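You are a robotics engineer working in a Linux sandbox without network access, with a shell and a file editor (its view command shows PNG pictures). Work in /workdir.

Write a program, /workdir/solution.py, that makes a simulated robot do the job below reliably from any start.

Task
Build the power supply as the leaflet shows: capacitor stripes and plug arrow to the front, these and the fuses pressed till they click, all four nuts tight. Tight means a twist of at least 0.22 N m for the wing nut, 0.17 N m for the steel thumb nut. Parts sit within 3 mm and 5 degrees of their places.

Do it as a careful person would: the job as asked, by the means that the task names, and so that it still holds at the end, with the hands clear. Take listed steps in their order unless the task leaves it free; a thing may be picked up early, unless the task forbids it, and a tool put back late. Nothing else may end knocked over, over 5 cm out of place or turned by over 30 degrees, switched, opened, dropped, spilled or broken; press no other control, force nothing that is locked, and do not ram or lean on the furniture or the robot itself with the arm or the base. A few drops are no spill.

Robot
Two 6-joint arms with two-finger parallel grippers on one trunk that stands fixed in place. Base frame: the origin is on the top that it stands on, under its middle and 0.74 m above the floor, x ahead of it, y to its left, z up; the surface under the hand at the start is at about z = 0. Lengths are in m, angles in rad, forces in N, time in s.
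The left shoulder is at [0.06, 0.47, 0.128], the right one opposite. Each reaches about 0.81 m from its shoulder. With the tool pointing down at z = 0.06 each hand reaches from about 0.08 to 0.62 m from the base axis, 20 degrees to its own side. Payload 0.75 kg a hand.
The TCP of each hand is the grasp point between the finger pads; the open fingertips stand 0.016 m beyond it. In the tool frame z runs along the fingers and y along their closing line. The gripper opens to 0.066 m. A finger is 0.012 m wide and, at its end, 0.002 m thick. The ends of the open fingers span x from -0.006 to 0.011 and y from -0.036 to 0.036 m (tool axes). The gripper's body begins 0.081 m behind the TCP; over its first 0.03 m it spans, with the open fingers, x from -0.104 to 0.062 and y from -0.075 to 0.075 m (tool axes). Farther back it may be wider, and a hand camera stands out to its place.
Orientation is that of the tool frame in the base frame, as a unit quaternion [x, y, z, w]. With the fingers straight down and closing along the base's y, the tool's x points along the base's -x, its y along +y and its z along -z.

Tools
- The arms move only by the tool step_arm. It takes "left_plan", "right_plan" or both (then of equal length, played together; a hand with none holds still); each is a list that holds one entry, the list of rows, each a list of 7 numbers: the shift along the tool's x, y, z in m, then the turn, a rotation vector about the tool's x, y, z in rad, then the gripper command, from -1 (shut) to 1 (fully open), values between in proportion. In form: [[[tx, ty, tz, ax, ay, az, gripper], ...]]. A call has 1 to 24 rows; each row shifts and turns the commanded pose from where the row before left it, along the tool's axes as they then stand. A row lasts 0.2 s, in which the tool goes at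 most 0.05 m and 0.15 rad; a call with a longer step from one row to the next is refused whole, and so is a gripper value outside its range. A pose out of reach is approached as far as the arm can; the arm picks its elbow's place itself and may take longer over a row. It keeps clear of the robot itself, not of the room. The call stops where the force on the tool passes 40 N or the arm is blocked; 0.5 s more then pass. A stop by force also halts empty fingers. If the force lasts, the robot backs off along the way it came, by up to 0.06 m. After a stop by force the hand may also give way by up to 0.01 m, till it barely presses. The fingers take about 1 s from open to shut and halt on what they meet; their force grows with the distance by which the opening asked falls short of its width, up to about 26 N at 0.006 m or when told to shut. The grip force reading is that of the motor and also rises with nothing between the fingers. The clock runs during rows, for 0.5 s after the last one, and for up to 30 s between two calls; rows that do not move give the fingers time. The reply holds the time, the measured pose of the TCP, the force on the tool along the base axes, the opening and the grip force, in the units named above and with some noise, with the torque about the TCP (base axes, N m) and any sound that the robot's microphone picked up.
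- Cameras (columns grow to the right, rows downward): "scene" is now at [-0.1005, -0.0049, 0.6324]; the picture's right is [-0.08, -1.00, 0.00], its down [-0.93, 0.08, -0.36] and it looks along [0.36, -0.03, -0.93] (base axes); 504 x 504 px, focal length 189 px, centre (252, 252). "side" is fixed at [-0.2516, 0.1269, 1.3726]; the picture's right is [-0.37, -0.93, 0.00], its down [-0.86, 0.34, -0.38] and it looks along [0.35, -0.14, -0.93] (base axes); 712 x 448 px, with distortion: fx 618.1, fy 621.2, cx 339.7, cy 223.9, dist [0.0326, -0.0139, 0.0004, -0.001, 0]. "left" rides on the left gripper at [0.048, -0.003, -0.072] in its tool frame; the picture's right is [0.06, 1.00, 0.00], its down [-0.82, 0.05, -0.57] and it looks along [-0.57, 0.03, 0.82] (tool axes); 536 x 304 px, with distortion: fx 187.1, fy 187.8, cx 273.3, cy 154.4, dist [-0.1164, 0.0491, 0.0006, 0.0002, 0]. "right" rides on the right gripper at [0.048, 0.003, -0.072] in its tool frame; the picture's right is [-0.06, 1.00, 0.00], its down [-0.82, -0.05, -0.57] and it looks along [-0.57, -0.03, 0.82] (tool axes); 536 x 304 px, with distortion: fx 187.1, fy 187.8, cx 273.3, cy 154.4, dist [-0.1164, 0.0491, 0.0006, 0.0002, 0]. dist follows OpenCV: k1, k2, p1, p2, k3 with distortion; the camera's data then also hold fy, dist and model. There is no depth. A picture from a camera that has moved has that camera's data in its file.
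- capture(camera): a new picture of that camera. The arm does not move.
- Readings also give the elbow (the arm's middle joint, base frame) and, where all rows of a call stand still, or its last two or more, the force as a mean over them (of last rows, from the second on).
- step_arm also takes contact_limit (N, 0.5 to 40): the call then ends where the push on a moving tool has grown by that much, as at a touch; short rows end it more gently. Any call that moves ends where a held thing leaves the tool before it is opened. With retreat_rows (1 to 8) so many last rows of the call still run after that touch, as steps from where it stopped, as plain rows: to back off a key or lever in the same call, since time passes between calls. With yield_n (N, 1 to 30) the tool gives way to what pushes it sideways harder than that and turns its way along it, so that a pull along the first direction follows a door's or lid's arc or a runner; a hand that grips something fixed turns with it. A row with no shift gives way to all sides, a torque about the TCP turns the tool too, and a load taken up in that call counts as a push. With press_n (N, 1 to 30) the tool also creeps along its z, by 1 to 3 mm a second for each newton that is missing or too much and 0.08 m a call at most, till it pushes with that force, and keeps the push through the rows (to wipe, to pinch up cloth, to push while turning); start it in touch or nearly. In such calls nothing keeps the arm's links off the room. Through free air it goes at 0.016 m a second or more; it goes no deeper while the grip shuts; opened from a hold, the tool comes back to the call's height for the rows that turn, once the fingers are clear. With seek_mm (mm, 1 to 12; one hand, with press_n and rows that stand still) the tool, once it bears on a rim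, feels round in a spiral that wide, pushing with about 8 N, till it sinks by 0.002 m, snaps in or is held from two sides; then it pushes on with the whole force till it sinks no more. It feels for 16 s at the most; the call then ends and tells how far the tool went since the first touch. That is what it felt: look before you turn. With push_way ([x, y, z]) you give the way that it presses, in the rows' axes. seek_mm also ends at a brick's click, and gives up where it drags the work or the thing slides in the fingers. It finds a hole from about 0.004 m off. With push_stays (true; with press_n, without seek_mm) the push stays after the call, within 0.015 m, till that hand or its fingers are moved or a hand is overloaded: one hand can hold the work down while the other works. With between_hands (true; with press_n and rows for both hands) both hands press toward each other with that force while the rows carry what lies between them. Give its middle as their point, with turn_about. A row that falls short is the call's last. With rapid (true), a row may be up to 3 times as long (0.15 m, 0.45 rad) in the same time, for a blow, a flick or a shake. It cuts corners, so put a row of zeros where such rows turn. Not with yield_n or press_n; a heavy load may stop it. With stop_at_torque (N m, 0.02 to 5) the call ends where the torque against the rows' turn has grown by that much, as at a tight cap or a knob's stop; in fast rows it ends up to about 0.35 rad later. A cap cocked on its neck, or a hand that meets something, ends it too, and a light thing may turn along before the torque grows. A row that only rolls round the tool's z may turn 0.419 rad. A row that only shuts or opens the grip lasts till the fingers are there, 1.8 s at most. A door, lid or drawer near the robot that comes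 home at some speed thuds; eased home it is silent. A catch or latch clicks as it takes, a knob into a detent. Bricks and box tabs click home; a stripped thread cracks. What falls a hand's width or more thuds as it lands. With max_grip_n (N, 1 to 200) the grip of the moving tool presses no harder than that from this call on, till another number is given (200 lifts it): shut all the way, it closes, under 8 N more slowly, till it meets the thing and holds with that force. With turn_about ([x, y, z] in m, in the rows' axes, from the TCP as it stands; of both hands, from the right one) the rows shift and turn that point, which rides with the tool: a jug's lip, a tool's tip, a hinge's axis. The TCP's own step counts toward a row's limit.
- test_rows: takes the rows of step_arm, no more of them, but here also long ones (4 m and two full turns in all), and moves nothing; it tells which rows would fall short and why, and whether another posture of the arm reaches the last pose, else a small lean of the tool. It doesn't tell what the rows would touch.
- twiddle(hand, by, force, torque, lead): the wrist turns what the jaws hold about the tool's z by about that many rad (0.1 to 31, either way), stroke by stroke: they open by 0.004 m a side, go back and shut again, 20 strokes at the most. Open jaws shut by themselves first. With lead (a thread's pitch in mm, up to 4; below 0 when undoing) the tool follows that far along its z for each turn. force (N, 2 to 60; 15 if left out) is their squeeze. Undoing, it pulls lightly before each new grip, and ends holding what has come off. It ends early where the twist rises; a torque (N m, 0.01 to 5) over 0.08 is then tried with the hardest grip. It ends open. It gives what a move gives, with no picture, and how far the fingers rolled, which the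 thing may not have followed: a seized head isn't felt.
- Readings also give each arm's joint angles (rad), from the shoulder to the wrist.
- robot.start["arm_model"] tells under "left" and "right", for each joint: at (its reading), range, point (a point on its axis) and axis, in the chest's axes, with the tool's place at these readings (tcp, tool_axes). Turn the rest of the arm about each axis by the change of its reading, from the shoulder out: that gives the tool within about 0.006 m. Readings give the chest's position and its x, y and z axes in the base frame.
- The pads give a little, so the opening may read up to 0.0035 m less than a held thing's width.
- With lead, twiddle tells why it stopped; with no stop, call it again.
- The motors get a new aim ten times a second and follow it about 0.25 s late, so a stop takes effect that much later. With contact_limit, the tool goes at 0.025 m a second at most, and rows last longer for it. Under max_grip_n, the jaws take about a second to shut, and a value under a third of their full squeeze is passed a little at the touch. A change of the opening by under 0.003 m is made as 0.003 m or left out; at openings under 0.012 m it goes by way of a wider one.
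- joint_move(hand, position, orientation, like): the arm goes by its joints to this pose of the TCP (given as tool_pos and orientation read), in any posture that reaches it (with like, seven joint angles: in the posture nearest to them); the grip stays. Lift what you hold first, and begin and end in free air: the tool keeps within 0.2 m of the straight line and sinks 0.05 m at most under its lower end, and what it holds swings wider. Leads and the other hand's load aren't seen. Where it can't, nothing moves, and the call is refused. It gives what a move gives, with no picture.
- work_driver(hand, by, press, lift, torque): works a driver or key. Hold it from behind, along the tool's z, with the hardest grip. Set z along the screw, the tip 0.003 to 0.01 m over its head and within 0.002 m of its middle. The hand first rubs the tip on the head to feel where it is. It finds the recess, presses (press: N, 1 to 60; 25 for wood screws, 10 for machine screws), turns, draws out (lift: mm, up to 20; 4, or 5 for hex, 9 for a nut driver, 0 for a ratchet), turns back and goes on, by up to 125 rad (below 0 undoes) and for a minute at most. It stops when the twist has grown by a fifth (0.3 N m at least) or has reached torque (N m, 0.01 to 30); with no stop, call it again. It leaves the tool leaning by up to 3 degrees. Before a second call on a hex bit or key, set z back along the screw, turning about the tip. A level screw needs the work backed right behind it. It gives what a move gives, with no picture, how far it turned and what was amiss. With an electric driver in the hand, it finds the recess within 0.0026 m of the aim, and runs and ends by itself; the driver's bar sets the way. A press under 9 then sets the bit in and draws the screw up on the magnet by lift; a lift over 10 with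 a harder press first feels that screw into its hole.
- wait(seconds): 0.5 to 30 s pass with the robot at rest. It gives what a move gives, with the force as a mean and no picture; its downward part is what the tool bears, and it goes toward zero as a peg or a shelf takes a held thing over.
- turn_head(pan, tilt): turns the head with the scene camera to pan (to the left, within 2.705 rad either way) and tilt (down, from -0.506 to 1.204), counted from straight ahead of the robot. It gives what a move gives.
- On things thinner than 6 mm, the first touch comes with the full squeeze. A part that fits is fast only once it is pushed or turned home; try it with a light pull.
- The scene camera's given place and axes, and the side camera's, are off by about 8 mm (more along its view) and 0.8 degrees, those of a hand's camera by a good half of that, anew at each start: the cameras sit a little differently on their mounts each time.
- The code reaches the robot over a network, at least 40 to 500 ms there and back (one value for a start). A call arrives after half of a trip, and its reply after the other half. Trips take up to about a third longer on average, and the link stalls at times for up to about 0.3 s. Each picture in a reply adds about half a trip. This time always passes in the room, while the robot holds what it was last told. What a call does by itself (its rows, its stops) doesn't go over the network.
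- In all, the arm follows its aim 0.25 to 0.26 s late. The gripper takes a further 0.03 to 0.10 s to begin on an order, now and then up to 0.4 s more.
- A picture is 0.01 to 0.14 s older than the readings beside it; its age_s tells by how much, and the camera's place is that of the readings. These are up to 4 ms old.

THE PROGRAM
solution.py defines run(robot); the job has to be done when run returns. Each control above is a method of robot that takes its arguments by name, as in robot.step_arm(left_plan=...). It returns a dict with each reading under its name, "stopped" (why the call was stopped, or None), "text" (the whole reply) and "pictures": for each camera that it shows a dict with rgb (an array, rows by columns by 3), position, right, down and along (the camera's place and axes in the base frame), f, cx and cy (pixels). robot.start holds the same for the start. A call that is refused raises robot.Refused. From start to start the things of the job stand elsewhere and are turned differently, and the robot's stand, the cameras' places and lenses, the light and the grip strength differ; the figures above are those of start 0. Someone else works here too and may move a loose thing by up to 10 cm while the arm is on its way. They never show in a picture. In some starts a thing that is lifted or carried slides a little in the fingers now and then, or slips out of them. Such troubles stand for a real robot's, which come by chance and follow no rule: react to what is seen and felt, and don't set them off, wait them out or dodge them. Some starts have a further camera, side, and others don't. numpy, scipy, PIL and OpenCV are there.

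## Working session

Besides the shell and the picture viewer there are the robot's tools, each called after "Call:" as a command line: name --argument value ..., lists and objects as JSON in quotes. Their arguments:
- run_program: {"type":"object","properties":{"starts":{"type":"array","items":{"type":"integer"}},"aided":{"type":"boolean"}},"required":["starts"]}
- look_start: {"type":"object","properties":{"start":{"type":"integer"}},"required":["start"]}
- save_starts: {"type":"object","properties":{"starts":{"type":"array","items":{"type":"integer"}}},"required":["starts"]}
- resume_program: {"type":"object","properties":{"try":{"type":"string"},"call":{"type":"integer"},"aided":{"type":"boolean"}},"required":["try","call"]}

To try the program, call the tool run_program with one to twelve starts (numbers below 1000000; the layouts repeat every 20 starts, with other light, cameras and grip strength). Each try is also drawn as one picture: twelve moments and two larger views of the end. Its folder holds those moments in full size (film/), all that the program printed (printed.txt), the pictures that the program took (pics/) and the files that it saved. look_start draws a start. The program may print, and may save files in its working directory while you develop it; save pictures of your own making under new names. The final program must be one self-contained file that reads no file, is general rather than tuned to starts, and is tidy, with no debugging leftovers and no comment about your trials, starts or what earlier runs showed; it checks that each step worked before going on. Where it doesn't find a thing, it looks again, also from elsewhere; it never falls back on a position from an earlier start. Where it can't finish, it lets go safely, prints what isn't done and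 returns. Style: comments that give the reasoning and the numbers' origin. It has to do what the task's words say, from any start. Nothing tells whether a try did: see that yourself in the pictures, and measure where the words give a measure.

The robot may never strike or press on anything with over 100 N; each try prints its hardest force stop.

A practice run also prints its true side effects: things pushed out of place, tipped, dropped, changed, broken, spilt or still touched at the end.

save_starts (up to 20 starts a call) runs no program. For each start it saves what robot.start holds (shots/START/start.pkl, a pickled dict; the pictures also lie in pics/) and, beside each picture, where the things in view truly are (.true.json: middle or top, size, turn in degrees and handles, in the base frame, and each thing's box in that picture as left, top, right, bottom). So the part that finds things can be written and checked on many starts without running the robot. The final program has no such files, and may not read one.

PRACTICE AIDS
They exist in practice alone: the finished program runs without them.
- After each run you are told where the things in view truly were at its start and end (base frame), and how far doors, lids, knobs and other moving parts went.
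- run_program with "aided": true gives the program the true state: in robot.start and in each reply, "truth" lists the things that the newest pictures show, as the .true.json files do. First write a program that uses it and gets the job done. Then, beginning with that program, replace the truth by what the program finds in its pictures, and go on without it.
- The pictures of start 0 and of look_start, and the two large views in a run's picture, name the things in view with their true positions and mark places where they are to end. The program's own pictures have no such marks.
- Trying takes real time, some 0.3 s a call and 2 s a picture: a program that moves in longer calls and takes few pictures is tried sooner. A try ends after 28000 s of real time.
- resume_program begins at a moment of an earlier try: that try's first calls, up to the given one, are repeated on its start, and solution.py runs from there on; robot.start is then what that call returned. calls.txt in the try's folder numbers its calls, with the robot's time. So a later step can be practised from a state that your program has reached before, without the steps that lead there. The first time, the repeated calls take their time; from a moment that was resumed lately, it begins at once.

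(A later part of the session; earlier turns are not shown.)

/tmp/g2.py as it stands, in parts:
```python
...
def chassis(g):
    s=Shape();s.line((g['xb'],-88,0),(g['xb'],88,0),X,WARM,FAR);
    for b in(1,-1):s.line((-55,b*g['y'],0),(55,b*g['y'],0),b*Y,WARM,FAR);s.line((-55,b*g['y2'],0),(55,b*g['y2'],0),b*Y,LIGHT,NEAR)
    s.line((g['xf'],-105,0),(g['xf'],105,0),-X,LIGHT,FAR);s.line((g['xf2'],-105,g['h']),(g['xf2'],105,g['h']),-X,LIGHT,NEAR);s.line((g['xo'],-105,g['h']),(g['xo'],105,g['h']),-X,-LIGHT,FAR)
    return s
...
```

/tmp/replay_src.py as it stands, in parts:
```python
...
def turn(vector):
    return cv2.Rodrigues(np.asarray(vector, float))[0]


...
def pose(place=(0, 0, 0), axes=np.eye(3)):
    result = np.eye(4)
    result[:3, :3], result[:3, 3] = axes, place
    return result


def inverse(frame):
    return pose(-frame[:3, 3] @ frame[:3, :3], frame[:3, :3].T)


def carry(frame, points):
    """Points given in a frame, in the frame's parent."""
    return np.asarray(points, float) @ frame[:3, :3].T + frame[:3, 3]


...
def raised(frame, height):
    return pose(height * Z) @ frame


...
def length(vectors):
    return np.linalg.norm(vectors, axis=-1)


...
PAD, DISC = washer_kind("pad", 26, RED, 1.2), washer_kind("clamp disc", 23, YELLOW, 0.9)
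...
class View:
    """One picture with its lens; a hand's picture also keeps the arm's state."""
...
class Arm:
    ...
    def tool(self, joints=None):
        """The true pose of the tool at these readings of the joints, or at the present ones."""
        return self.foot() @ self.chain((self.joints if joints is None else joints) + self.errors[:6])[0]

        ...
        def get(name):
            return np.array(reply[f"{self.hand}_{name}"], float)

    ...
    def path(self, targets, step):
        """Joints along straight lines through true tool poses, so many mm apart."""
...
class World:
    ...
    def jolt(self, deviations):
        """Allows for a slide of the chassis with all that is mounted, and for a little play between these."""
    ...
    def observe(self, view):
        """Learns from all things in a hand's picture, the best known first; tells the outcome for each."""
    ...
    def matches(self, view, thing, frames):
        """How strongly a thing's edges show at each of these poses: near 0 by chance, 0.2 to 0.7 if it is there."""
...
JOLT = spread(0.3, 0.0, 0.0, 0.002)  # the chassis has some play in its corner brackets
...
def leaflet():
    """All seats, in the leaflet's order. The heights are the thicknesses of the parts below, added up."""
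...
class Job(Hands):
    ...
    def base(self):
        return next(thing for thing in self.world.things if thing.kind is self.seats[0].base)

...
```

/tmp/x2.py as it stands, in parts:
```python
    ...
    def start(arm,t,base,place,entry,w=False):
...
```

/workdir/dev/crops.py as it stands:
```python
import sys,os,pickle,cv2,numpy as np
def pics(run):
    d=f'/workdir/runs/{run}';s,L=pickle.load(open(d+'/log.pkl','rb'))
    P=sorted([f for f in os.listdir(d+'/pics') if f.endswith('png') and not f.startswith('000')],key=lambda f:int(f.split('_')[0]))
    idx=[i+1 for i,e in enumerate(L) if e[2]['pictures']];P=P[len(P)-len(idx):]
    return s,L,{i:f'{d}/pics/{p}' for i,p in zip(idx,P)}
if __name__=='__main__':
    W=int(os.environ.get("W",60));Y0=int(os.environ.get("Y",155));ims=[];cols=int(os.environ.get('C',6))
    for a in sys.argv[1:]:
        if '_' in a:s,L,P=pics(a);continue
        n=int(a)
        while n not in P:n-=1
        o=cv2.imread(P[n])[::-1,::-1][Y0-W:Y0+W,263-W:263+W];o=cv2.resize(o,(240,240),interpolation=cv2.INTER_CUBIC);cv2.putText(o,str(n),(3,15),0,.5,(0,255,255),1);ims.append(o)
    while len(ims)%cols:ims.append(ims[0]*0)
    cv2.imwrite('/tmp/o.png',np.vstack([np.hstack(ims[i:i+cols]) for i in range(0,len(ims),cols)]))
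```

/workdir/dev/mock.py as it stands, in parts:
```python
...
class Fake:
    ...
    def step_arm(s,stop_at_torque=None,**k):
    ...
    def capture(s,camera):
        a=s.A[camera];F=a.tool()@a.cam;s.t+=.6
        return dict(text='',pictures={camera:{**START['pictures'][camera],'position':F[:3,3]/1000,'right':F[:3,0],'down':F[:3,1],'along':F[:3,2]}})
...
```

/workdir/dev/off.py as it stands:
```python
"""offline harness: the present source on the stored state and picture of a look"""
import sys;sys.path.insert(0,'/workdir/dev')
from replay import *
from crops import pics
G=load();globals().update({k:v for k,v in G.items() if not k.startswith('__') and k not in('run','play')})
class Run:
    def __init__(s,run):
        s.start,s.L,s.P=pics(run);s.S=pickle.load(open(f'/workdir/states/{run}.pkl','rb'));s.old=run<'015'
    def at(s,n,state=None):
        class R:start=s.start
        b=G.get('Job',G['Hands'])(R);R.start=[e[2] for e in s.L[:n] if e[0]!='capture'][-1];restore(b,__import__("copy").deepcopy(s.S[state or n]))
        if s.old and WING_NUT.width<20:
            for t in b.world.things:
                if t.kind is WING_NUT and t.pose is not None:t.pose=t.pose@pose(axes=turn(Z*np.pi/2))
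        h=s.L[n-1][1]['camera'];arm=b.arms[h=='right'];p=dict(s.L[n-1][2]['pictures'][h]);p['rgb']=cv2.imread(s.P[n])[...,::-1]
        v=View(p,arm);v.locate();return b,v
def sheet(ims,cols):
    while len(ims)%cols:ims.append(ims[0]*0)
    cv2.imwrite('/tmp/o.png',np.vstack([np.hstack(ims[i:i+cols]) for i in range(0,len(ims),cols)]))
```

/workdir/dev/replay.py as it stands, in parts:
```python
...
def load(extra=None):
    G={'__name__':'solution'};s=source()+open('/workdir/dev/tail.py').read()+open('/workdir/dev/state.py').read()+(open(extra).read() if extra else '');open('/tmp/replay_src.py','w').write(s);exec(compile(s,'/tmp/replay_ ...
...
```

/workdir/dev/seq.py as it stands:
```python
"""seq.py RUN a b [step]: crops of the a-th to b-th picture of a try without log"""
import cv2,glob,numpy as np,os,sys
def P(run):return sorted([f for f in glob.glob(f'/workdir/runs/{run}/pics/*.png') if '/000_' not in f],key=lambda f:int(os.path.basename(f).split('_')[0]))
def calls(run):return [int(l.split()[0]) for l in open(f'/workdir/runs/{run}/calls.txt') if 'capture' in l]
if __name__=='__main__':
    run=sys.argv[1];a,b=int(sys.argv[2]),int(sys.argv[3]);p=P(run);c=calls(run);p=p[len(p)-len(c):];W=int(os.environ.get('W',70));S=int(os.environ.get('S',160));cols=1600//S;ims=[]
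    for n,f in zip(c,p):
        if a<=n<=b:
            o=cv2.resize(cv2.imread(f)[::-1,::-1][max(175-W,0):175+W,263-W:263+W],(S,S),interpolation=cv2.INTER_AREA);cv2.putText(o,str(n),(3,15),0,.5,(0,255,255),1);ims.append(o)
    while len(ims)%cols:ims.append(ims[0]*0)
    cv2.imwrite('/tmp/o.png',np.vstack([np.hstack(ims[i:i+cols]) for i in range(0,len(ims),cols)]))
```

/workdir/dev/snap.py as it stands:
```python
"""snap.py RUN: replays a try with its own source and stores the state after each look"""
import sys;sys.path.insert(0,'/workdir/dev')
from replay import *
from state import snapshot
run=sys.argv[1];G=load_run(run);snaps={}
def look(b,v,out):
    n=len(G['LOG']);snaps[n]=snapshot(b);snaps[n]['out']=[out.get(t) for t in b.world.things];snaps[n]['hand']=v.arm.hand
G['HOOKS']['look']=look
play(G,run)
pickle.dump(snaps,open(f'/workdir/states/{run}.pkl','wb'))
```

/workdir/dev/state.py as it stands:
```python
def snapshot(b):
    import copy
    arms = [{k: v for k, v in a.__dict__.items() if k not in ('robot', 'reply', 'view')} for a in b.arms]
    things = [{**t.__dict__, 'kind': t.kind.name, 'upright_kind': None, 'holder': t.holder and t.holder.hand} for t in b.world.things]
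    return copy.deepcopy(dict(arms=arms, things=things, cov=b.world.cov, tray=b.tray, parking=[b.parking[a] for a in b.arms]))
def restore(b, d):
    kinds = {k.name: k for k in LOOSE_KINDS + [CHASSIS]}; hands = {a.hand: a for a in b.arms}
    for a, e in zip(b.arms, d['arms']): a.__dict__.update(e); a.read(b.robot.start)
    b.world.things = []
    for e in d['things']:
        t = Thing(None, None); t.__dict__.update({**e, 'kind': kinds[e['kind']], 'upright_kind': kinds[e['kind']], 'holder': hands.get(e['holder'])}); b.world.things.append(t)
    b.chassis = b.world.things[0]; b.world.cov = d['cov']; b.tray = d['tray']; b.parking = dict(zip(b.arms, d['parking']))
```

```bash
cd /workdir && cat > solution.py <<'EOF'
def run(robot):
    s=robot.start
    print({k:s[k] for k in s if k.startswith('left')})
    o=robot.capture(camera='left')
    print([t for t in o['truth'] if 'disc' in str(t) or 'transformer' in str(t)] if isinstance(o['truth'],list) else o['truth'])
EOF
cat dev/exp_drop3.py; grep -h -A14 "===== clamp disc" runs/029_start87/said.txt | cut -c1-120
```

```text
DROPS = []
def drop(job, thing, share):
    arm = job.arm; move = arm.move
    def cut(*targets, step=35, rest=0):
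        if step != 25: return move(*targets, step=step, rest=rest)
        path = arm.path(targets, step); k = min(int(share * len(path)) + 1, len(path)); play = arm.play
        def opened(rows):
            rows = rows + [[0, 0, 0, 0, 0, 0, -1] for _ in range(max(k + 2 - len(path), 0))]
            arm.grip = min((arm.opening + 4) / 33 - 1, 1)
            for r in rows[-3:]: r[6] = arm.grip
            return play(rows)
        arm.play = opened
        try: arm.follow(path[:k + 2])
        finally: del arm.play
        raise Failed('dropped on purpose')
    arm.move = cut
    try: job.bring(thing)
    finally: del arm.move
def experiment(robot):
    seed = int(abs(robot.start['left_contact_force'][2] * 1000 + robot.start['pictures']['scene']['rgb'].sum())); rng = np.random.default_rng(seed)
    job = Job(robot); job.survey(); S = leaflet()
    if rng.random() < 0.25: plan = [(0, 0), (1, 0), (2, 0), (3, 0), (6, 1), (7, 1), (11, 1), (10, 1), (8, 1), (9, 1), (13, 1), (14, 1)]
    else: plan = [(8, 0), (9, 0), (10, 0), (11, 0), (12, 0), (17, 2), (13, 1), (14, 1), (18, 1), (19, 1)]
    used = []
    for i, fall in plan:
        job.seats = [S[i]]; thing = next(t for t in job.world.things if t.kind is S[i].kind and t not in used); used.append(thing)
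        try:
            if fall == 2:
                place = S[i].place; off = rng.choice([-14, -7, 5, 9]); S[i].place = spun(place, np.radians(off)); square = job.square; TRACE('say', 'OFF BY', off)
                def undo(t):
                    S[i].place = place; square(t)
                job.square = undo
                try: job.pick(thing, job.seat()); job.press_in(thing); undo(thing)
                except Failed as e: TRACE('say', 'MISHAP', e); job.recover()
                continue
            if not fall: job.mount(thing); continue
            TRACE('say', '=====', thing.kind.name)
            first = len(LOG); before = thing.pose[:3, 3].copy()
            job.pick(thing, job.seat()); drop(job, thing, rng.uniform(0.05, 0.55))
        except Failed as e:
            TRACE('say', 'MISHAP', e); arm = job.arm; held = job.held
            if not held: job.rise(110); continue
            was = thing.where(); job.held = None; thing.lose(); arm.push = 0; arm.set_opening(arm.opening + 8); job.rise(110); arm.set_opening(66, wait=False)
            n0 = len(LOG); spot = thing.last_place + 30 * unit(before - thing.last_place); middle = job.chassis.pose[:3, 3]
            centre = np.array([np.clip(spot[0], middle[0] - 30, middle[0] + 30), spot[1], 0])
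            for x, y, yaw in ((0, 50, -0.9), (-50, 0, 0), (50, 0, 0), (0, -50, 0.9)):
                for view in job.view_from(arm, centre + (x, y, 0), 110, yaw): job.world.observe(view)
            for yaw in (1.3, 0, -1.3):
                for view in job.view_from(arm, spot, 90, yaw): job.world.observe(view)
            DROPS.append(dict(index=job.world.things.index(thing), kind=thing.kind.name, first=first, n0=n0, n1=len(LOG), was=was, before=before, state=snapshot(job)))
            pickle.dump(DROPS, open('drops.pkl', 'wb'))
        except TypeError: pass
[144 232s] ===== clamp disc
[144 232s]   grip 0.0 [0. 0. 0.] 8.0 2.55
[147 237s]   confirm True 0.52
[147 237s]   approach 0 [  1.21   1.26 -28.79]
[149 240s]   approach 1 [ 0.31 -1.65  0.74]
[149 240s]   confirm True 0.5
[151 242s]   taken 45.0 [ 0.9   0.   10.54] [ 1.01 -0.06 10.56]
[153 245s]   height clamp disc 0.0 0.41 0.41
[153 245s]   lifted 45.0 [ 0.99 -0.05 10.66] [-0.5   0.11  0.  ]
[156 250s]   height clamp disc -0.5 0.45 0.43
[158 253s]   height clamp disc 0.0 0.53 0.53
[158 253s]   over True [ 0.6   1.48 14.31]
[159 254s]   lower 0 [ 1.52  0.16 10.72] [-2.  4.  0.] 
[160 256s]   lower 0 [0.07 0.62 6.96] [-0. -1.  1.] 
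[162 258s]   left None 0.41 0.35 [0.05 0.02 0.  ]
[162 258s] ===== clamp disc
[162 258s]   grip 0.0 [0. 0. 0.] 8.0 2.25
[165 264s]   confirm True 0.48
[165 264s]   approach 0 [ -0.43  -0.98 -26.18]
[167 266s]   approach 1 [ 0.16 -1.01  1.41]
[167 266s]   confirm True 0.49
[169 268s]   taken 45.0 [0.03 0.   9.1 ] [ 0.62 -0.03  9.13]
[171 271s]   height clamp disc 0.0 0.37 0.37
[171 271s]   lifted 45.0 [ 0.59 -0.03  9.25] [0.32 0.1  0.  ]
[174 277s]   height clamp disc 0.0 0.45 0.45
[176 279s]   height clamp disc 0.0 0.47 0.47
[176 279s]   over True [ 1.18 -0.03 13.33]
[177 281s]   lower 0 [ 0.65 -0.58 10.44] [ 0. -1.  2.] 
[178 282s]   lower 0 [ 0.16 -0.16  9.04] [ 2. -2.  1.] 
[180 284s]   left None 0.4 0.38 [ 0.02  0.02 -0.  ]
```

Call:
resume_program --try "031_start119" --call 168 --aided true

```text
start 119: the program ran to its end; ended at 280 s after 1 calls; force stops 0; side effects: psu dish is still touched; picture: runs/033_start119/film.png
truly, at the start (base frame, m): red rubber pad middle [0.327, 0.235, 0.016], turned -90.0 degrees; ring transformer middle [0.203, 0.24, 0.019], turned -90.0 degrees; clamp disc middle [0.32, 0.323, 0.016], turned -90.0 degrees; red rubber pad middle [0.327, 0.153, 0.016], turned -90.0 degrees; ring transformer middle [0.203, 0.153, 0.019], turned -90.0 degrees; clamp disc middle [0.21, 0.323, 0.016], turned -90.0 degrees; white spacer middle [0.28, -0.175, 0.012], turned -90.0 degrees; white spacer middle [0.235, -0.175, 0.012], turned -90.0 degrees; white spacer middle [0.28, -0.223, 0.012], turned -90.0 degrees; white spacer middle [0.235, -0.223, 0.012], turned -90.0 degrees; regulator board middle [0.307, -0.33, 0.031], turned -90.0 degrees; wing nut middle [0.268, 0.277, 0.014], turned -78.0 degrees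; wing nut middle [0.268, 0.195, 0.014], turned -103.0 degrees; steel thumb nut middle [0.185, -0.173, 0.012], turned -90.0 degrees; steel thumb nut middle [0.185, -0.227, 0.012], turned -90.0 degrees; blue capacitor middle [0.337, -0.173, 0.025], turned -55.0 degrees
truly, at the end (base frame, m): red rubber pad middle [0.303, 0.056, 0.016], turned -90.0 degrees; ring transformer middle [0.303, 0.057, 0.031], turned -90.0 degrees; clamp disc middle [0.32, 0.323, 0.016], turned -90.0 degrees; red rubber pad middle [0.229, 0.056, 0.015], turned -90.0 degrees; ring transformer middle [0.229, 0.056, 0.031], turned -132.0 degrees; clamp disc middle [0.229, 0.057, 0.053], turned -90.0 degrees; white spacer middle [0.28, -0.175, 0.012], turned -90.0 degrees; white spacer middle [0.235, -0.175, 0.012], turned -90.0 degrees; white spacer middle [0.28, -0.223, 0.012], turned -90.0 degrees; white spacer middle [0.235, -0.223, 0.012], turned -90.0 degrees; regulator board middle [0.307, -0.33, 0.031], turned -90.0 degrees; wing nut middle [0.268, 0.277, 0.014], turned -78.0 degrees; wing nut middle [0.268, 0.195, 0.014], turned -103.0 degrees; steel thumb nut middle [0.185, -0.173, 0.012], turned -90.0 degrees; steel thumb nut middle [0.185, -0.227, 0.012], turned -90.0 degrees; blue capacitor middle [0.337, -0.173, 0.025], turned -55.0 degrees
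{'left_tool_pos': [0.2229, 0.0445, 0.0636], 'left_orientation': [-0.01, 0.999, -0.026, 0.019], 'left_contact_force': [-0.2, -0.7, 1.9], 'left_torque': [0.11, 0.02, 0.03], 'left_grip_width': 0.0449, 'left_gripper_force': 33.3, 'left_joint angles': [1.213, 0.387, 0.0, 1.595, -0.017, 1.098, 1.239], 'left_elbow': [0.1189, 0.312, 0.3832], "left joints allow a turn about the tool's z of": [4.189, -1.745]}
[{'name': 'ring transformer', 'centre': [0.303, 0.057, 0.031], 'size': [0.058, 0.058, 0.028], 'yaw': -90.0, 'tilt': 0, 'foot_top_z': [0.017, 0.045]}, {'name': 'clamp disc', 'centre': [0.32, 0.323, 0.016], 'size': [0.046, 0.044, 0.003], 'yaw': -90.0, 'tilt': 0, 'foot_top_z': [0.014, 0.017]}, {'name': 'ring transformer', 'centre': [0.229, 0.056, 0.031], 'size': [0.058, 0.058, 0.028], 'yaw': -132.0, 'tilt': 0, 'foot_top_z': [0.017, 0.045]}, {'name': 'clamp disc', 'centre': [0.229, 0.057, 0.053], 'size': [0.046, 0.044, 0.003], 'yaw': -90.0, 'tilt': 0, 'foot_top_z': [0.051, 0.054]}]
```

```bash
cd /workdir && cat > solution.py <<'EOF'
def run(robot):
    def show(o):
        print(o['time_s'],o['left_tool_pos'],o['left_grip_width'],o['left_contact_force'],o.get('heard'),o['stopped'])
        o=robot.capture(camera='left')
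        print([(t['centre'],t['tilt']) for t in o['truth'] if 'disc' in t['name'] and t['centre'][1]<.2])
    g=(44.9+8.5)/33-1
    print(robot.start['time_s'])
    show(robot.step_arm(left_plan=[[[0,0,0,0,0,0,g],[0,0,-.005,0,0,0,g]]+[[0,0,-.0056,0,0,0,g]]*3]))
EOF
python3 - <<'EOF'
import pickle,glob,numpy as np
# duration of the opening row in let_go calls
for r in range(87,99):
    s,L=pickle.load(open(f'/workdir/runs/029_start{r}/log.pkl','rb'));base=[];op=[]
    for a,b in zip(L,L[1:]):
        if a[0]==b[0]=='step_arm' and len(b[1])==1:
            (h,(rows,)),=b[1].items();h=h[:-5];d=b[2]['time_s']-a[2]['time_s']-.2*len(rows)
            dw=b[2][h+'_grip_width']-a[2][h+'_grip_width']
            if abs(dw)<.001:base.append(d)
            elif .006<dw<.011 and not any(rows[0][:6]) and rows[-1][2]<-.002:op.append(d+.2)
    print(r,round(np.median(base),2),np.round(np.array(op)-np.median(base),1))
EOF
```

```text
87 0.7 [0.5 0.4 0.4 0.5 0.4 0.5 0.6 0.4 0.4 0.4 0.4 0.5 0.4 0.4 0.4 0.4]
88 0.7 [0.4 0.5 0.5 0.4 0.4 0.4 0.5 0.4 0.4 0.4 0.4 0.4 0.9 0.5 0.5]
89 0.6 [0.4 0.4 0.4 0.5 0.4 0.5 1.3 1.4 0.5 0.6 1.1 0.5 0.4 0.6 1.2 0.8 0.4 0.4
 1.2 1.2 0.4 0.4 0.4]
90 0.6 [0.4 0.4 0.3 0.4 0.4 0.4 1.2 1.2 0.4 0.2 1.2 0.4 0.4 0.4 0.4 0.4 0.8]
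91 0.8 [0.4 0.5 0.4 0.4 0.4 0.4 0.4 0.4 0.4 0.4 0.4 0.4 0.5 0.5 0.4 0.4 0.3 0.4
 0.5]
92 0.7 [0.4 0.5 0.4 1.3 0.8 0.5 0.4 0.4 0.4 0.4 0.4 1.3 0.4 0.4 0.5 0.4 0.4 0.5
 0.4 0.4 0.4]
93 0.8 [1.3 0.5 1.2 1.  0.4 0.4 0.4 0.4 0.4 0.4 0.4 0.4 0.4 0.4 0.4 0.4 0.6 0.4
 0.4]
94 0.6 [1.3 1.2 1.6 1.2 1.2 1.2 0.8 1.2 0.6 0.4 0.8 0.4 0.4 0.3 0.8 0.8 0.4 0.8]
95 0.8 [0.5 0.4 0.4 0.4 0.5 0.4 1.3 1.3 1.  0.2 1.3 0.5 0.4 0.5 0.5 0.5 0.6]
96 0.7 [1.2 1.2 1.2 0.4 0.3 0.3 1.2 1.2 1.2 1.2 0.8 0.3 1.2 0.3 0.3 0.3 0.3]
97 0.65 [0.5 0.8 0.4 0.4 0.5 0.4 0.4 0.4 0.4 0.2 0.5 0.5 0.4 0.3 0.5 0.4]
98 0.8 [0.5 0.4 0.4 0.5 0.4 0.4 0.4 0.4 0.4 0.4 0.5 0.4 0.5 0.5 0.4 0.4]
```

Call:
resume_program --try "031_start119" --call 168 --aided true

```text
start 119: the program ran to its end; ended at 282 s after 2 calls; force stops 0; side effects: none; picture: runs/034_start119/film.png
truly, at the start (base frame, m): red rubber pad middle [0.327, 0.235, 0.016], turned -90.0 degrees; ring transformer middle [0.203, 0.24, 0.019], turned -90.0 degrees; clamp disc middle [0.32, 0.323, 0.016], turned -90.0 degrees; red rubber pad middle [0.327, 0.153, 0.016], turned -90.0 degrees; ring transformer middle [0.203, 0.153, 0.019], turned -90.0 degrees; clamp disc middle [0.21, 0.323, 0.016], turned -90.0 degrees; white spacer middle [0.28, -0.175, 0.012], turned -90.0 degrees; white spacer middle [0.235, -0.175, 0.012], turned -90.0 degrees; white spacer middle [0.28, -0.223, 0.012], turned -90.0 degrees; white spacer middle [0.235, -0.223, 0.012], turned -90.0 degrees; regulator board middle [0.307, -0.33, 0.031], turned -90.0 degrees; wing nut middle [0.268, 0.277, 0.014], turned -78.0 degrees; wing nut middle [0.268, 0.195, 0.014], turned -103.0 degrees; steel thumb nut middle [0.185, -0.173, 0.012], turned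 -90.0 degrees; steel thumb nut middle [0.185, -0.227, 0.012], turned -90.0 degrees; blue capacitor middle [0.337, -0.173, 0.025], turned -55.0 degrees
truly, at the end (base frame, m): red rubber pad middle [0.303, 0.056, 0.016], turned -90.0 degrees; ring transformer middle [0.303, 0.057, 0.031], turned -90.0 degrees; clamp disc middle [0.32, 0.323, 0.016], turned -90.0 degrees; red rubber pad middle [0.229, 0.058, 0.016], turned -93.0 degrees; ring transformer middle [0.229, 0.058, 0.031], turned -134.0 degrees; clamp disc middle [0.205, 0.07, 0.047], turned 50.0 degrees; white spacer middle [0.28, -0.175, 0.012], turned -90.0 degrees; white spacer middle [0.235, -0.175, 0.012], turned -90.0 degrees; white spacer middle [0.28, -0.223, 0.012], turned -90.0 degrees; white spacer middle [0.235, -0.223, 0.012], turned -90.0 degrees; regulator board middle [0.307, -0.33, 0.031], turned -90.0 degrees; wing nut middle [0.268, 0.277, 0.014], turned -78.0 degrees; wing nut middle [0.268, 0.195, 0.014], turned -103.0 degrees; steel thumb nut middle [0.185, -0.173, 0.012], turned -90.0 degrees; steel thumb nut middle [0.185, -0.227, 0.012], turned -90.0 degrees; blue capacitor middle [0.337, -0.173, 0.025], turned -55.0 degrees
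279.2
281.2 [0.2208, 0.05, 0.0687] 0.0537 [0.2, -0.2, -2.0] None None
[([0.205, 0.07, 0.047], 0)]
```

```bash
cd /workdir && cat > solution.py <<'EOF'
def run(robot):
    def show(o):
        print(o['time_s'],o['left_tool_pos'],o['left_joint angles'],o['left_grip_width'],o['left_contact_force'],o.get('heard'),o['stopped'])
        o=robot.capture(camera='left')
        print([(t['centre'],t['tilt']) for t in o['truth'] if ('disc' in t['name'] or 'ring' in t['name']) and t['centre'][0]<.27])
    g=(44.9+8.5)/33-1
    robot.capture(camera='left')
    show(robot.step_arm(left_plan=[[[0,0,0,0,0,0,g]]]))
    for _ in range(5):show(robot.step_arm(left_plan=[[[0,0,-.005,0,0,0,g]]]))
EOF
```

```text
(no output)
```

Call:
resume_program --try "031_start119" --call 168 --aided true

```text
start 119: the program ran to its end; ended at 288 s after 13 calls; force stops 0; side effects: none; picture: runs/035_start119/film.png
truly, at the start (base frame, m): red rubber pad middle [0.327, 0.235, 0.016], turned -90.0 degrees; ring transformer middle [0.203, 0.24, 0.019], turned -90.0 degrees; clamp disc middle [0.32, 0.323, 0.016], turned -90.0 degrees; red rubber pad middle [0.327, 0.153, 0.016], turned -90.0 degrees; ring transformer middle [0.203, 0.153, 0.019], turned -90.0 degrees; clamp disc middle [0.21, 0.323, 0.016], turned -90.0 degrees; white spacer middle [0.28, -0.175, 0.012], turned -90.0 degrees; white spacer middle [0.235, -0.175, 0.012], turned -90.0 degrees; white spacer middle [0.28, -0.223, 0.012], turned -90.0 degrees; white spacer middle [0.235, -0.223, 0.012], turned -90.0 degrees; regulator board middle [0.307, -0.33, 0.031], turned -90.0 degrees; wing nut middle [0.268, 0.277, 0.014], turned -78.0 degrees; wing nut middle [0.268, 0.195, 0.014], turned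 -103.0 degrees; steel thumb nut middle [0.185, -0.173, 0.012], turned -90.0 degrees; steel thumb nut middle [0.185, -0.227, 0.012], turned -90.0 degrees; blue capacitor middle [0.337, -0.173, 0.025], turned -55.0 degrees
truly, at the end (base frame, m): red rubber pad middle [0.303, 0.056, 0.016], turned -90.0 degrees; ring transformer middle [0.303, 0.057, 0.031], turned -90.0 degrees; clamp disc middle [0.32, 0.323, 0.016], turned -90.0 degrees; red rubber pad middle [0.229, 0.056, 0.016], turned -90.0 degrees; ring transformer middle [0.229, 0.056, 0.031], turned -132.0 degrees; clamp disc middle [0.229, 0.058, 0.047], turned -91.0 degrees; white spacer middle [0.28, -0.175, 0.012], turned -90.0 degrees; white spacer middle [0.235, -0.175, 0.012], turned -90.0 degrees; white spacer middle [0.28, -0.223, 0.012], turned -90.0 degrees; white spacer middle [0.235, -0.223, 0.012], turned -90.0 degrees; regulator board middle [0.307, -0.33, 0.031], turned -90.0 degrees; wing nut middle [0.268, 0.277, 0.014], turned -78.0 degrees; wing nut middle [0.268, 0.195, 0.014], turned -103.0 degrees; steel thumb nut middle [0.185, -0.173, 0.012], turned -90.0 degrees; steel thumb nut middle [0.185, -0.227, 0.012], turned -90.0 degrees; blue capacitor middle [0.337, -0.173, 0.025], turned -55.0 degrees
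280.7 [0.2227, 0.0444, 0.0635] [1.211, 0.387, 0.0, 1.595, -0.016, 1.096, 1.237] 0.0537 [1.0, -1.2, 2.8] None None
[([0.229, 0.056, 0.031], 0), ([0.229, 0.056, 0.046], 0)]
282.1 [0.2225, 0.0449, 0.0635] [1.211, 0.387, 0.0, 1.595, -0.016, 1.1, 1.239] 0.0541 [0.0, -0.8, 2.4] None None
[([0.229, 0.056, 0.031], 0), ([0.229, 0.057, 0.046], 0)]
283.5 [0.2217, 0.0473, 0.0639] [1.211, 0.387, 0.0, 1.595, -0.016, 1.114, 1.239] 0.0541 [0.5, -0.4, 1.0] None None
[([0.229, 0.056, 0.031], 0), ([0.229, 0.057, 0.046], 0)]
284.9 [0.221, 0.049, 0.0647] [1.211, 0.387, 0.0, 1.59, -0.016, 1.131, 1.239] 0.0539 [-0.1, -0.2, -3.2] None None
[([0.229, 0.056, 0.031], 0), ([0.229, 0.058, 0.047], 0)]
286.3 [0.2207, 0.0498, 0.0675] [1.211, 0.386, 0.0, 1.583, -0.014, 1.145, 1.237] 0.0537 [-0.1, -0.9, -2.8] None None
[([0.229, 0.056, 0.031], 0), ([0.229, 0.058, 0.047], 0)]
287.7 [0.2203, 0.0503, 0.0725] [1.211, 0.377, 0.0, 1.578, -0.014, 1.159, 1.237] 0.0537 [0.1, 0.0, -3.2] None None
[([0.229, 0.056, 0.031], 0), ([0.229, 0.058, 0.047], 0)]
```

```bash
cd /workdir && export OMP_NUM_THREADS=1 OPENBLAS_NUM_THREADS=1 && python3 dev/snap.py 032_start119 && grep -A14 "===== clamp disc" runs/032_start119/said.txt | cut -c1-120 && cat > /tmp/t.py <<'EOF'
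import sys,json;sys.path.insert(0,'/workdir/dev')
from off import *
import seq
R=Run('032_start119');n=[int(l[1:].split()[0]) for l in open('/workdir/runs/032_start119/said.txt') if '  left ' in l][4]
p=seq.P('031_start119');c=seq.calls('031_start119');P=dict(zip(c,p[len(p)-len(c):]))
for k in (164,166,170,184,188):
    b,_=R.at(n);d=json.load(open(P[k][:-3]+'json'));
    if k==164:print(d)
EOF
python3 /tmp/t.py
```

```text
end 179 290.6 26
[141 234s] ===== clamp disc
[141 234s]   grip 0.0 [0. 0. 0.] 8.0 2.28
[144 240s]   confirm True 0.5
[144 240s]   approach 0 [ -0.14   0.17 -26.24]
[146 242s]   approach 1 [ 0.06  0.13 -0.11]
[146 242s]   confirm True 0.52
[148 245s]   taken 44.9 [ 0.25  0.   11.76] [ 1.12  0.01 11.77]
[150 247s]   height clamp disc 0.0 0.42 0.42
[150 247s]   lifted 44.9 [ 1.15  0.02 11.83] [0.1  0.22 0.  ]
[153 253s]   height clamp disc 0.0 0.5 0.5
[155 256s]   height clamp disc 0.0 0.54 0.54
[155 256s]   over True [ 0.74  0.5  15.22]
[156 257s]   lower 0 [ 0.24  0.71 10.52] [2. 0. 1.] 
[157 259s]   lower 0 [0.28 0.05 6.61] [-0. -1.  2.] 
[159 261s]   left None 0.47 0.39 [0.04 0.05 0.  ]
[159 261s] ===== clamp disc
[159 261s]   grip 0.0 [0. 0. 0.] 8.0 2.58
[162 266s]   confirm True 0.54
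[162 266s]   approach 0 [  0.55   0.23 -25.99]
[164 269s]   approach 1 [ 0.16 -0.81  0.75]
[164 269s]   confirm True 0.51
[166 271s]   taken 44.9 [ 0.55  0.   10.73] [ 0.63 -0.08 10.74]
[168 274s]   height clamp disc 0.0 0.43 0.43
[168 274s]   lifted 44.9 [ 0.63 -0.05 10.83] [-0.18  0.12  0.  ]
[171 280s]   height clamp disc 0.0 0.53 0.53
[173 282s]   height clamp disc 0.0 0.52 0.52
[173 282s]   over True [ 0.17 -0.29 17.14]
[174 284s]   lower 0 [ 0.07 -0.31 13.9 ] [1. 1. 2.] 
[175 285s]   lower 0 [-0.14  0.3  11.18] [ 0. -0.  1.] 
[176 287s]   lower 0 [ 0.46 -0.79  8.88] [-1.  2.  1.] 
{'position': [0.1731, 0.0447, 0.1585], 'right': [-0.0818, 0.9952, -0.0528], 'down': [0.7936, 0.0971, 0.6006], 'along': [0.6029, 0.0072, -0.7978], 'f': 187.1, 'cx': 273.3, 'cy': 154.4, 'fy': 187.8, 'dist': [-0.1164, 0.0491, 0.0006, 0.0002, 0], 'model': 'radial', 'age_s': 0.023}
```

```bash
cd /workdir && export OMP_NUM_THREADS=1 OPENBLAS_NUM_THREADS=1 && cat > /tmp/t.py <<'EOF'
import sys,json,collections;sys.path.insert(0,'/workdir/dev')
from off import *
import seq
R=Run('032_start119');n=159
p=seq.P('031_start119');c=seq.calls('031_start119');P=dict(zip(c,p[len(p)-len(c):]))
for k,i in ((166,4),(170,4),(184,5),(188,5),(127,4),(152,5)):
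    b,_=R.at(n);d=json.load(open(P[k][:-3]+'json'));d['rgb']=cv2.imread(P[k])[...,::-1];v=View(d,b.arms[0]);b.world.jolt(3*JOLT);b.world.observe(v)
    t=[t for t in b.world.things if t.kind is DISC and t.mounted][0];seat=b.chassis.pose@leaflet()[i].place
    print(k,carry(inverse(seat),carry(b.arms[0].tool(v.joints),(1.5,0,16))),b.world.matches(v,t,[raised(seat,h) for h in np.arange(-2,13)]))
print('168',carry(inverse(b.chassis.pose@leaflet()[4].place),carry(b.arms[0].tool(np.array([1.213,0.387,1.595,-0.017,1.098,1.239])),(1.5,0,16))))
W=collections.defaultdict(list);Rt=collections.defaultdict(list);D=collections.defaultdict(list)
for s in range(87,99):
    run=f'029_start{s}';R=Run(run);cur=''
    for l in open(f'/workdir/runs/{run}/said.txt'):
        if '=====' in l:cur=l.split('===== ')[1].strip()
        if '  left ' in l:
            b,v=R.at(int(l[1:].split()[0]));tip=carry(v.arm.tool(v.joints),(1.5,0,16))
            t=min([t for t in b.world.things if t.kind.name==cur and t.pose is not None],key=lambda t:length(t.pose[:2,3]-tip[:2]));D[cur].append(tip[:2]-t.pose[:2,3])
            f=lambda F:b.world.matches(v,t,[raised(F,h) for h in np.arange(-2,3)]).max()
            Rt[cur].append(f(t.pose));W[cur]+=[f(pose(turn(Z*a)@X*7)@t.pose) for a in np.arange(6)*1.047+.3]
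for k in W:print(k,'right',np.percentile(Rt[k],[0,10,50]),'shifted',np.percentile(W[k],[50,90,100]),'hand off',np.percentile(length(np.array(D[k])),[50,90,100]))
EOF
python3 /tmp/t.py
```

```text
166 [-0.26  0.14  8.29] [-0.02 -0.05 -0.02  0.02  0.    0.04  0.06  0.07  0.1   0.14  0.13  0.12  0.13  0.16  0.23]
170 [-0.8  -0.1  19.33] [0.06 0.07 0.07 0.11 0.15 0.15 0.13 0.13 0.13 0.13 0.13 0.1  0.08 0.06 0.04]
184 [-1.68 -0.89  9.28] [0.03 0.04 0.03 0.07 0.09 0.1  0.13 0.12 0.11 0.11 0.14 0.19 0.23 0.27 0.33]
188 [-1.24  0.37 19.75] [0.23 0.32 0.38 0.39 0.4  0.34 0.28 0.25 0.2  0.19 0.18 0.17 0.13 0.1  0.07]
127 [-1.01 -0.23 13.4 ] [0.04 0.05 0.12 0.18 0.18 0.16 0.13 0.12 0.1  0.08 0.07 0.07 0.06 0.08 0.08]
152 [-0.51 -0.06 13.56] [0.13 0.13 0.13 0.17 0.15 0.13 0.12 0.08 0.05 0.05 0.04 0.05 0.05 0.04 0.01]
168 [-0.66 -0.29  1.34]
pad right [0.3  0.36 0.43] shifted [0.05 0.07 0.09] hand off [1.25 2.13 2.56]
transformer right [0.41 0.43 0.46] shifted [0.06 0.09 0.13] hand off [0.65 1.11 1.59]
clamp disc right [0.32 0.35 0.42] shifted [0.1  0.15 0.24] hand off [1.23 1.92 2.34]
spacer right [0.11 0.14 0.23] shifted [-0.    0.04  0.08] hand off [1.11 1.9  2.29]
board right [0.48 0.48 0.5 ] shifted [0.1  0.12 0.15] hand off [1.   1.88 1.93]
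fuse right [0.3  0.32 0.37] shifted [0.13 0.18 0.25] hand off [1.14 1.95 2.41]
capacitor right [0.4  0.44 0.47] shifted [0.04 0.09 0.12] hand off [0.75 1.44 1.9 ]
plug right [0.35 0.37 0.42] shifted [0.06 0.15 0.2 ] hand off [0.9  1.55 2.07]
```

```bash
cd /workdir && cat > solution.py <<'EOF'
def run(robot):
    T=[robot.start['time_s']]
    def go(rows):
        o=robot.step_arm(left_plan=[rows]);d=o['time_s']-T[0];T[0]=o['time_s'];return f"{d:.1f}s {1000*o['left_grip_width']:.1f}mm"
    g=(44.9+8.5)/33-1;Z=[0]*6
    print('first',go([Z+[g]]),go([Z+[g]]))
    go([[0,0,.001,0,0,0,g]])
    for k in range(10):print('row',go([Z+[-1]]),go([Z+[-1]]),'|',go([Z+[g]]),go([Z+[g]]))
    for k in range(10):print('0.7s',go([Z+[-1]]),go([Z+[-1]]),'|',go([[0,0,0,0,0,.01*(-1)**k,g]]),go([Z+[g]]))
EOF
```

```text
(no output)
```

Call:
resume_program --try "031_start119" --call 168

```text
start 119: the program ran to its end; ended at 386 s after 83 calls; force stops 0; side effects: psu core is still touched; picture: runs/036_start119/film.png
truly, at the start (base frame, m): red rubber pad middle [0.327, 0.235, 0.016], turned -90.0 degrees; ring transformer middle [0.203, 0.24, 0.019], turned -90.0 degrees; clamp disc middle [0.32, 0.323, 0.016], turned -90.0 degrees; red rubber pad middle [0.327, 0.153, 0.016], turned -90.0 degrees; ring transformer middle [0.203, 0.153, 0.019], turned -90.0 degrees; clamp disc middle [0.21, 0.323, 0.016], turned -90.0 degrees; white spacer middle [0.28, -0.175, 0.012], turned -90.0 degrees; white spacer middle [0.235, -0.175, 0.012], turned -90.0 degrees; white spacer middle [0.28, -0.223, 0.012], turned -90.0 degrees; white spacer middle [0.235, -0.223, 0.012], turned -90.0 degrees; regulator board middle [0.307, -0.33, 0.031], turned -90.0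 degrees; wing nut middle [0.268, 0.277, 0.014], turned -78.0 degrees; wing nut middle [0.268, 0.195, 0.014], turned -103.0 degrees; steel thumb nut middle [0.185, -0.173, 0.012], turned -90.0 degrees; steel thumb nut middle [0.185, -0.227, 0.012], turned -90.0 degrees; blue capacitor middle [0.337, -0.173, 0.025], turned -55.0 degrees
truly, at the end (base frame, m): red rubber pad middle [0.303, 0.055, 0.016], turned -89.0 degrees; ring transformer middle [0.303, 0.056, 0.031], turned -90.0 degrees; clamp disc middle [0.32, 0.323, 0.016], turned -90.0 degrees; red rubber pad middle [0.228, 0.057, 0.015], turned -97.0 degrees; ring transformer middle [0.229, 0.057, 0.031], turned -139.0 degrees; clamp disc middle [0.173, 0.047, 0.022], turned 42.0 degrees; white spacer middle [0.28, -0.175, 0.012], turned -90.0 degrees; white spacer middle [0.235, -0.175, 0.012], turned -90.0 degrees; white spacer middle [0.28, -0.223, 0.012], turned -90.0 degrees; white spacer middle [0.235, -0.223, 0.012], turned -90.0 degrees; regulator board middle [0.307, -0.33, 0.031], turned -90.0 degrees; wing nut middle [0.268, 0.277, 0.014], turned -78.0 degrees; wing nut middle [0.268, 0.195, 0.014], turned -103.0 degrees; steel thumb nut middle [0.185, -0.173, 0.012], turned -90.0 degrees; steel thumb nut middle [0.185, -0.227, 0.012], turned -90.0 degrees; blue capacitor middle [0.337, -0.173, 0.025], turned -55.0 degrees
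first 1.2s 53.7mm 1.0s 53.7mm
row 1.8s 5.1mm 1.0s 5.1mm | 1.6s 52.7mm 1.0s 52.7mm
row 1.7s 5.1mm 1.0s 5.1mm | 1.7s 53.0mm 1.0s 53.0mm
row 1.6s 5.1mm 0.9s 5.1mm | 1.6s 53.4mm 1.0s 53.4mm
row 1.6s 5.1mm 1.0s 5.1mm | 1.5s 52.9mm 1.0s 52.9mm
row 1.5s 5.1mm 1.0s 5.1mm | 1.6s 52.9mm 1.0s 52.9mm
row 1.6s 5.1mm 1.1s 5.1mm | 1.6s 53.4mm 1.0s 53.4mm
row 1.9s 5.1mm 0.9s 5.1mm | 1.8s 53.0mm 1.0s 53.2mm
row 2.0s 5.1mm 1.0s 5.1mm | 1.6s 53.6mm 0.9s 53.6mm
row 1.6s 5.1mm 1.0s 5.1mm | 1.6s 53.6mm 0.9s 53.6mm
row 1.9s 5.1mm 0.9s 5.1mm | 1.6s 53.7mm 1.0s 53.7mm
0.7s 1.8s 5.1mm 0.9s 5.1mm | 1.5s 53.2mm 1.0s 53.2mm
0.7s 1.6s 5.1mm 1.0s 5.1mm | 1.6s 53.0mm 1.1s 53.0mm
0.7s 1.7s 5.1mm 1.0s 5.1mm | 1.4s 53.4mm 1.0s 53.4mm
0.7s 1.8s 5.1mm 1.0s 5.1mm | 1.5s 52.9mm 0.9s 52.9mm
0.7s 1.6s 5.1mm 1.0s 5.1mm | 1.0s 53.6mm 1.0s 53.7mm
0.7s 1.8s 5.1mm 1.0s 5.1mm | 1.4s 53.0mm 1.0s 53.0mm
0.7s 1.9s 5.1mm 0.9s 5.1mm | 1.0s 52.9mm 0.9s 53.0mm
0.7s 1.6s 5.1mm 1.0s 5.1mm | 1.5s 53.4mm 1.0s 53.4mm
0.7s 1.7s 5.1mm 1.0s 5.1mm | 1.5s 53.0mm 1.1s 53.0mm
0.7s 1.6s 5.1mm 1.0s 5.1mm | 1.6s 53.4mm 1.0s 53.4mm
```

```bash
cd /workdir && cat > solution.py <<'EOF'
def run(robot):
    g=(44.9+8.5)/33-1;Z=[0]*6
    o=robot.step_arm(left_plan=[[Z+[g]]]);print(o['text'])
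    for k in range(2):
        o=robot.capture(camera='left')
        print([(t['name'],t['centre'],t['tilt'],t['yaw']) for t in o['truth'] if t['centre'][0]<.27])
EOF
ls runs/034_start119/film runs/035_start119/pics
```

```text
runs/034_start119/film:
00_278s.png
01_278s.png
02_278s.png
03_278s.png
04_278s.png
05_278s.png
06_282s.png
07_282s.png
08_282s.png
09_282s.png
10_282s.png
11_282s.png

runs/035_start119/pics:
199_left.json
199_left.png
201_left.json
201_left.png
203_left.json
203_left.png
205_left.json
205_left.png
207_left.json
207_left.png
209_left.json
209_left.png
211_left.json
211_left.png
```

Call:
resume_program --try "031_start119" --call 168 --aided true

```text
start 119: the program ran to its end; ended at 281 s after 3 calls; force stops 0; side effects: psu core is still touched; picture: runs/037_start119/film.png
truly, at the start (base frame, m): red rubber pad middle [0.327, 0.235, 0.016], turned -90.0 degrees; ring transformer middle [0.203, 0.24, 0.019], turned -90.0 degrees; clamp disc middle [0.32, 0.323, 0.016], turned -90.0 degrees; red rubber pad middle [0.327, 0.153, 0.016], turned -90.0 degrees; ring transformer middle [0.203, 0.153, 0.019], turned -90.0 degrees; clamp disc middle [0.21, 0.323, 0.016], turned -90.0 degrees; white spacer middle [0.28, -0.175, 0.012], turned -90.0 degrees; white spacer middle [0.235, -0.175, 0.012], turned -90.0 degrees; white spacer middle [0.28, -0.223, 0.012], turned -90.0 degrees; white spacer middle [0.235, -0.223, 0.012], turned -90.0 degrees; regulator board middle [0.307, -0.33, 0.031], turned -90.0 degrees; wing nut middle [0.268, 0.277, 0.014], turned -78.0 degrees; wing nut middle [0.268, 0.195, 0.014], turned -103.0 degrees; steel thumb nut middle [0.185, -0.173, 0.012], turned -90.0 degrees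; steel thumb nut middle [0.185, -0.227, 0.012], turned -90.0 degrees; blue capacitor middle [0.337, -0.173, 0.025], turned -55.0 degrees
truly, at the end (base frame, m): red rubber pad middle [0.303, 0.056, 0.016], turned -90.0 degrees; ring transformer middle [0.303, 0.057, 0.031], turned -90.0 degrees; clamp disc middle [0.32, 0.323, 0.016], turned -90.0 degrees; red rubber pad middle [0.229, 0.056, 0.015], turned -90.0 degrees; ring transformer middle [0.229, 0.056, 0.031], turned -132.0 degrees; clamp disc middle [0.229, 0.056, 0.046], turned -90.0 degrees; white spacer middle [0.28, -0.175, 0.012], turned -90.0 degrees; white spacer middle [0.235, -0.175, 0.012], turned -90.0 degrees; white spacer middle [0.28, -0.223, 0.012], turned -90.0 degrees; white spacer middle [0.235, -0.223, 0.012], turned -90.0 degrees; regulator board middle [0.307, -0.33, 0.031], turned -90.0 degrees; wing nut middle [0.268, 0.277, 0.014], turned -78.0 degrees; wing nut middle [0.268, 0.195, 0.014], turned -103.0 degrees; steel thumb nut middle [0.185, -0.173, 0.012], turned -90.0 degrees; steel thumb nut middle [0.185, -0.227, 0.012], turned -90.0 degrees; blue capacitor middle [0.337, -0.173, 0.025], turned -55.0 degrees
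time_s: 280.4
left_tool_pos: [0.2227, 0.0444, 0.0635]
left_orientation: [-0.009, 0.999, -0.026, 0.018]
left_contact_force: [-0.2, -1.2, 1.6]
left_mean force: [0.25, -0.63, 2.41]
left_torque: [0.15, -0.01, 0.02]
left_grip_width: 0.0537
left_gripper_force: 0.0
left_joint angles: [1.213, 0.387, 0.0, 1.595, -0.016, 1.096, 1.237]
left_elbow: [0.1189, 0.312, 0.3832]
right_tool_pos: [0.153, -0.3555, 0.1109]
right_orientation: [0.028, 1.0, 0.001, 0.002]
right_contact_force: [1.3, 1.5, 1.4]
right_mean force: [0.97, 0.8, 0.89]
right_torque: [-0.06, -0.01, -0.03]
right_grip_width: 0.066
right_gripper_force: 0.0
right_joint angles: [0.89, -0.67, 0.0, 2.545, -0.002, 1.264, 0.944]
right_elbow: [-0.0279, -0.5789, 0.3999]
left joints allow a turn about the tool's z of: [4.189, -1.745]
chest position: [0.0, 0.0003, 0.1281]
chest axes: [[1.0, 0.0, 0.0], [0.0, 1.0, 0.0], [0.0, 0.0, 1.0]]
head pan, tilt: [-0.058, 0.876]
[('red rubber pad', [0.229, 0.056, 0.015], 0, -90.0), ('ring transformer', [0.229, 0.056, 0.031], 0, -132.0), ('clamp disc', [0.229, 0.056, 0.046], 0, -90.0), ('white spacer', [0.235, -0.175, 0.012], 0, -90.0), ('white spacer', [0.235, -0.223, 0.012], 0, -90.0), ('wing nut', [0.268, 0.277, 0.014], 0, -78.0), ('wing nut', [0.268, 0.195, 0.014], 0, -103.0), ('steel thumb nut', [0.185, -0.173, 0.012], 0, -90.0), ('steel thumb nut', [0.185, -0.227, 0.012], 0, -90.0)]
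[('red rubber pad', [0.229, 0.056, 0.015], 0, -90.0), ('ring transformer', [0.229, 0.056, 0.031], 0, -132.0), ('clamp disc', [0.229, 0.056, 0.046], 0, -90.0), ('white spacer', [0.235, -0.175, 0.012], 0, -90.0), ('white spacer', [0.235, -0.223, 0.012], 0, -90.0), ('wing nut', [0.268, 0.277, 0.014], 0, -78.0), ('wing nut', [0.268, 0.195, 0.014], 0, -103.0), ('steel thumb nut', [0.185, -0.173, 0.012], 0, -90.0), ('steel thumb nut', [0.185, -0.227, 0.012], 0, -90.0)]
```

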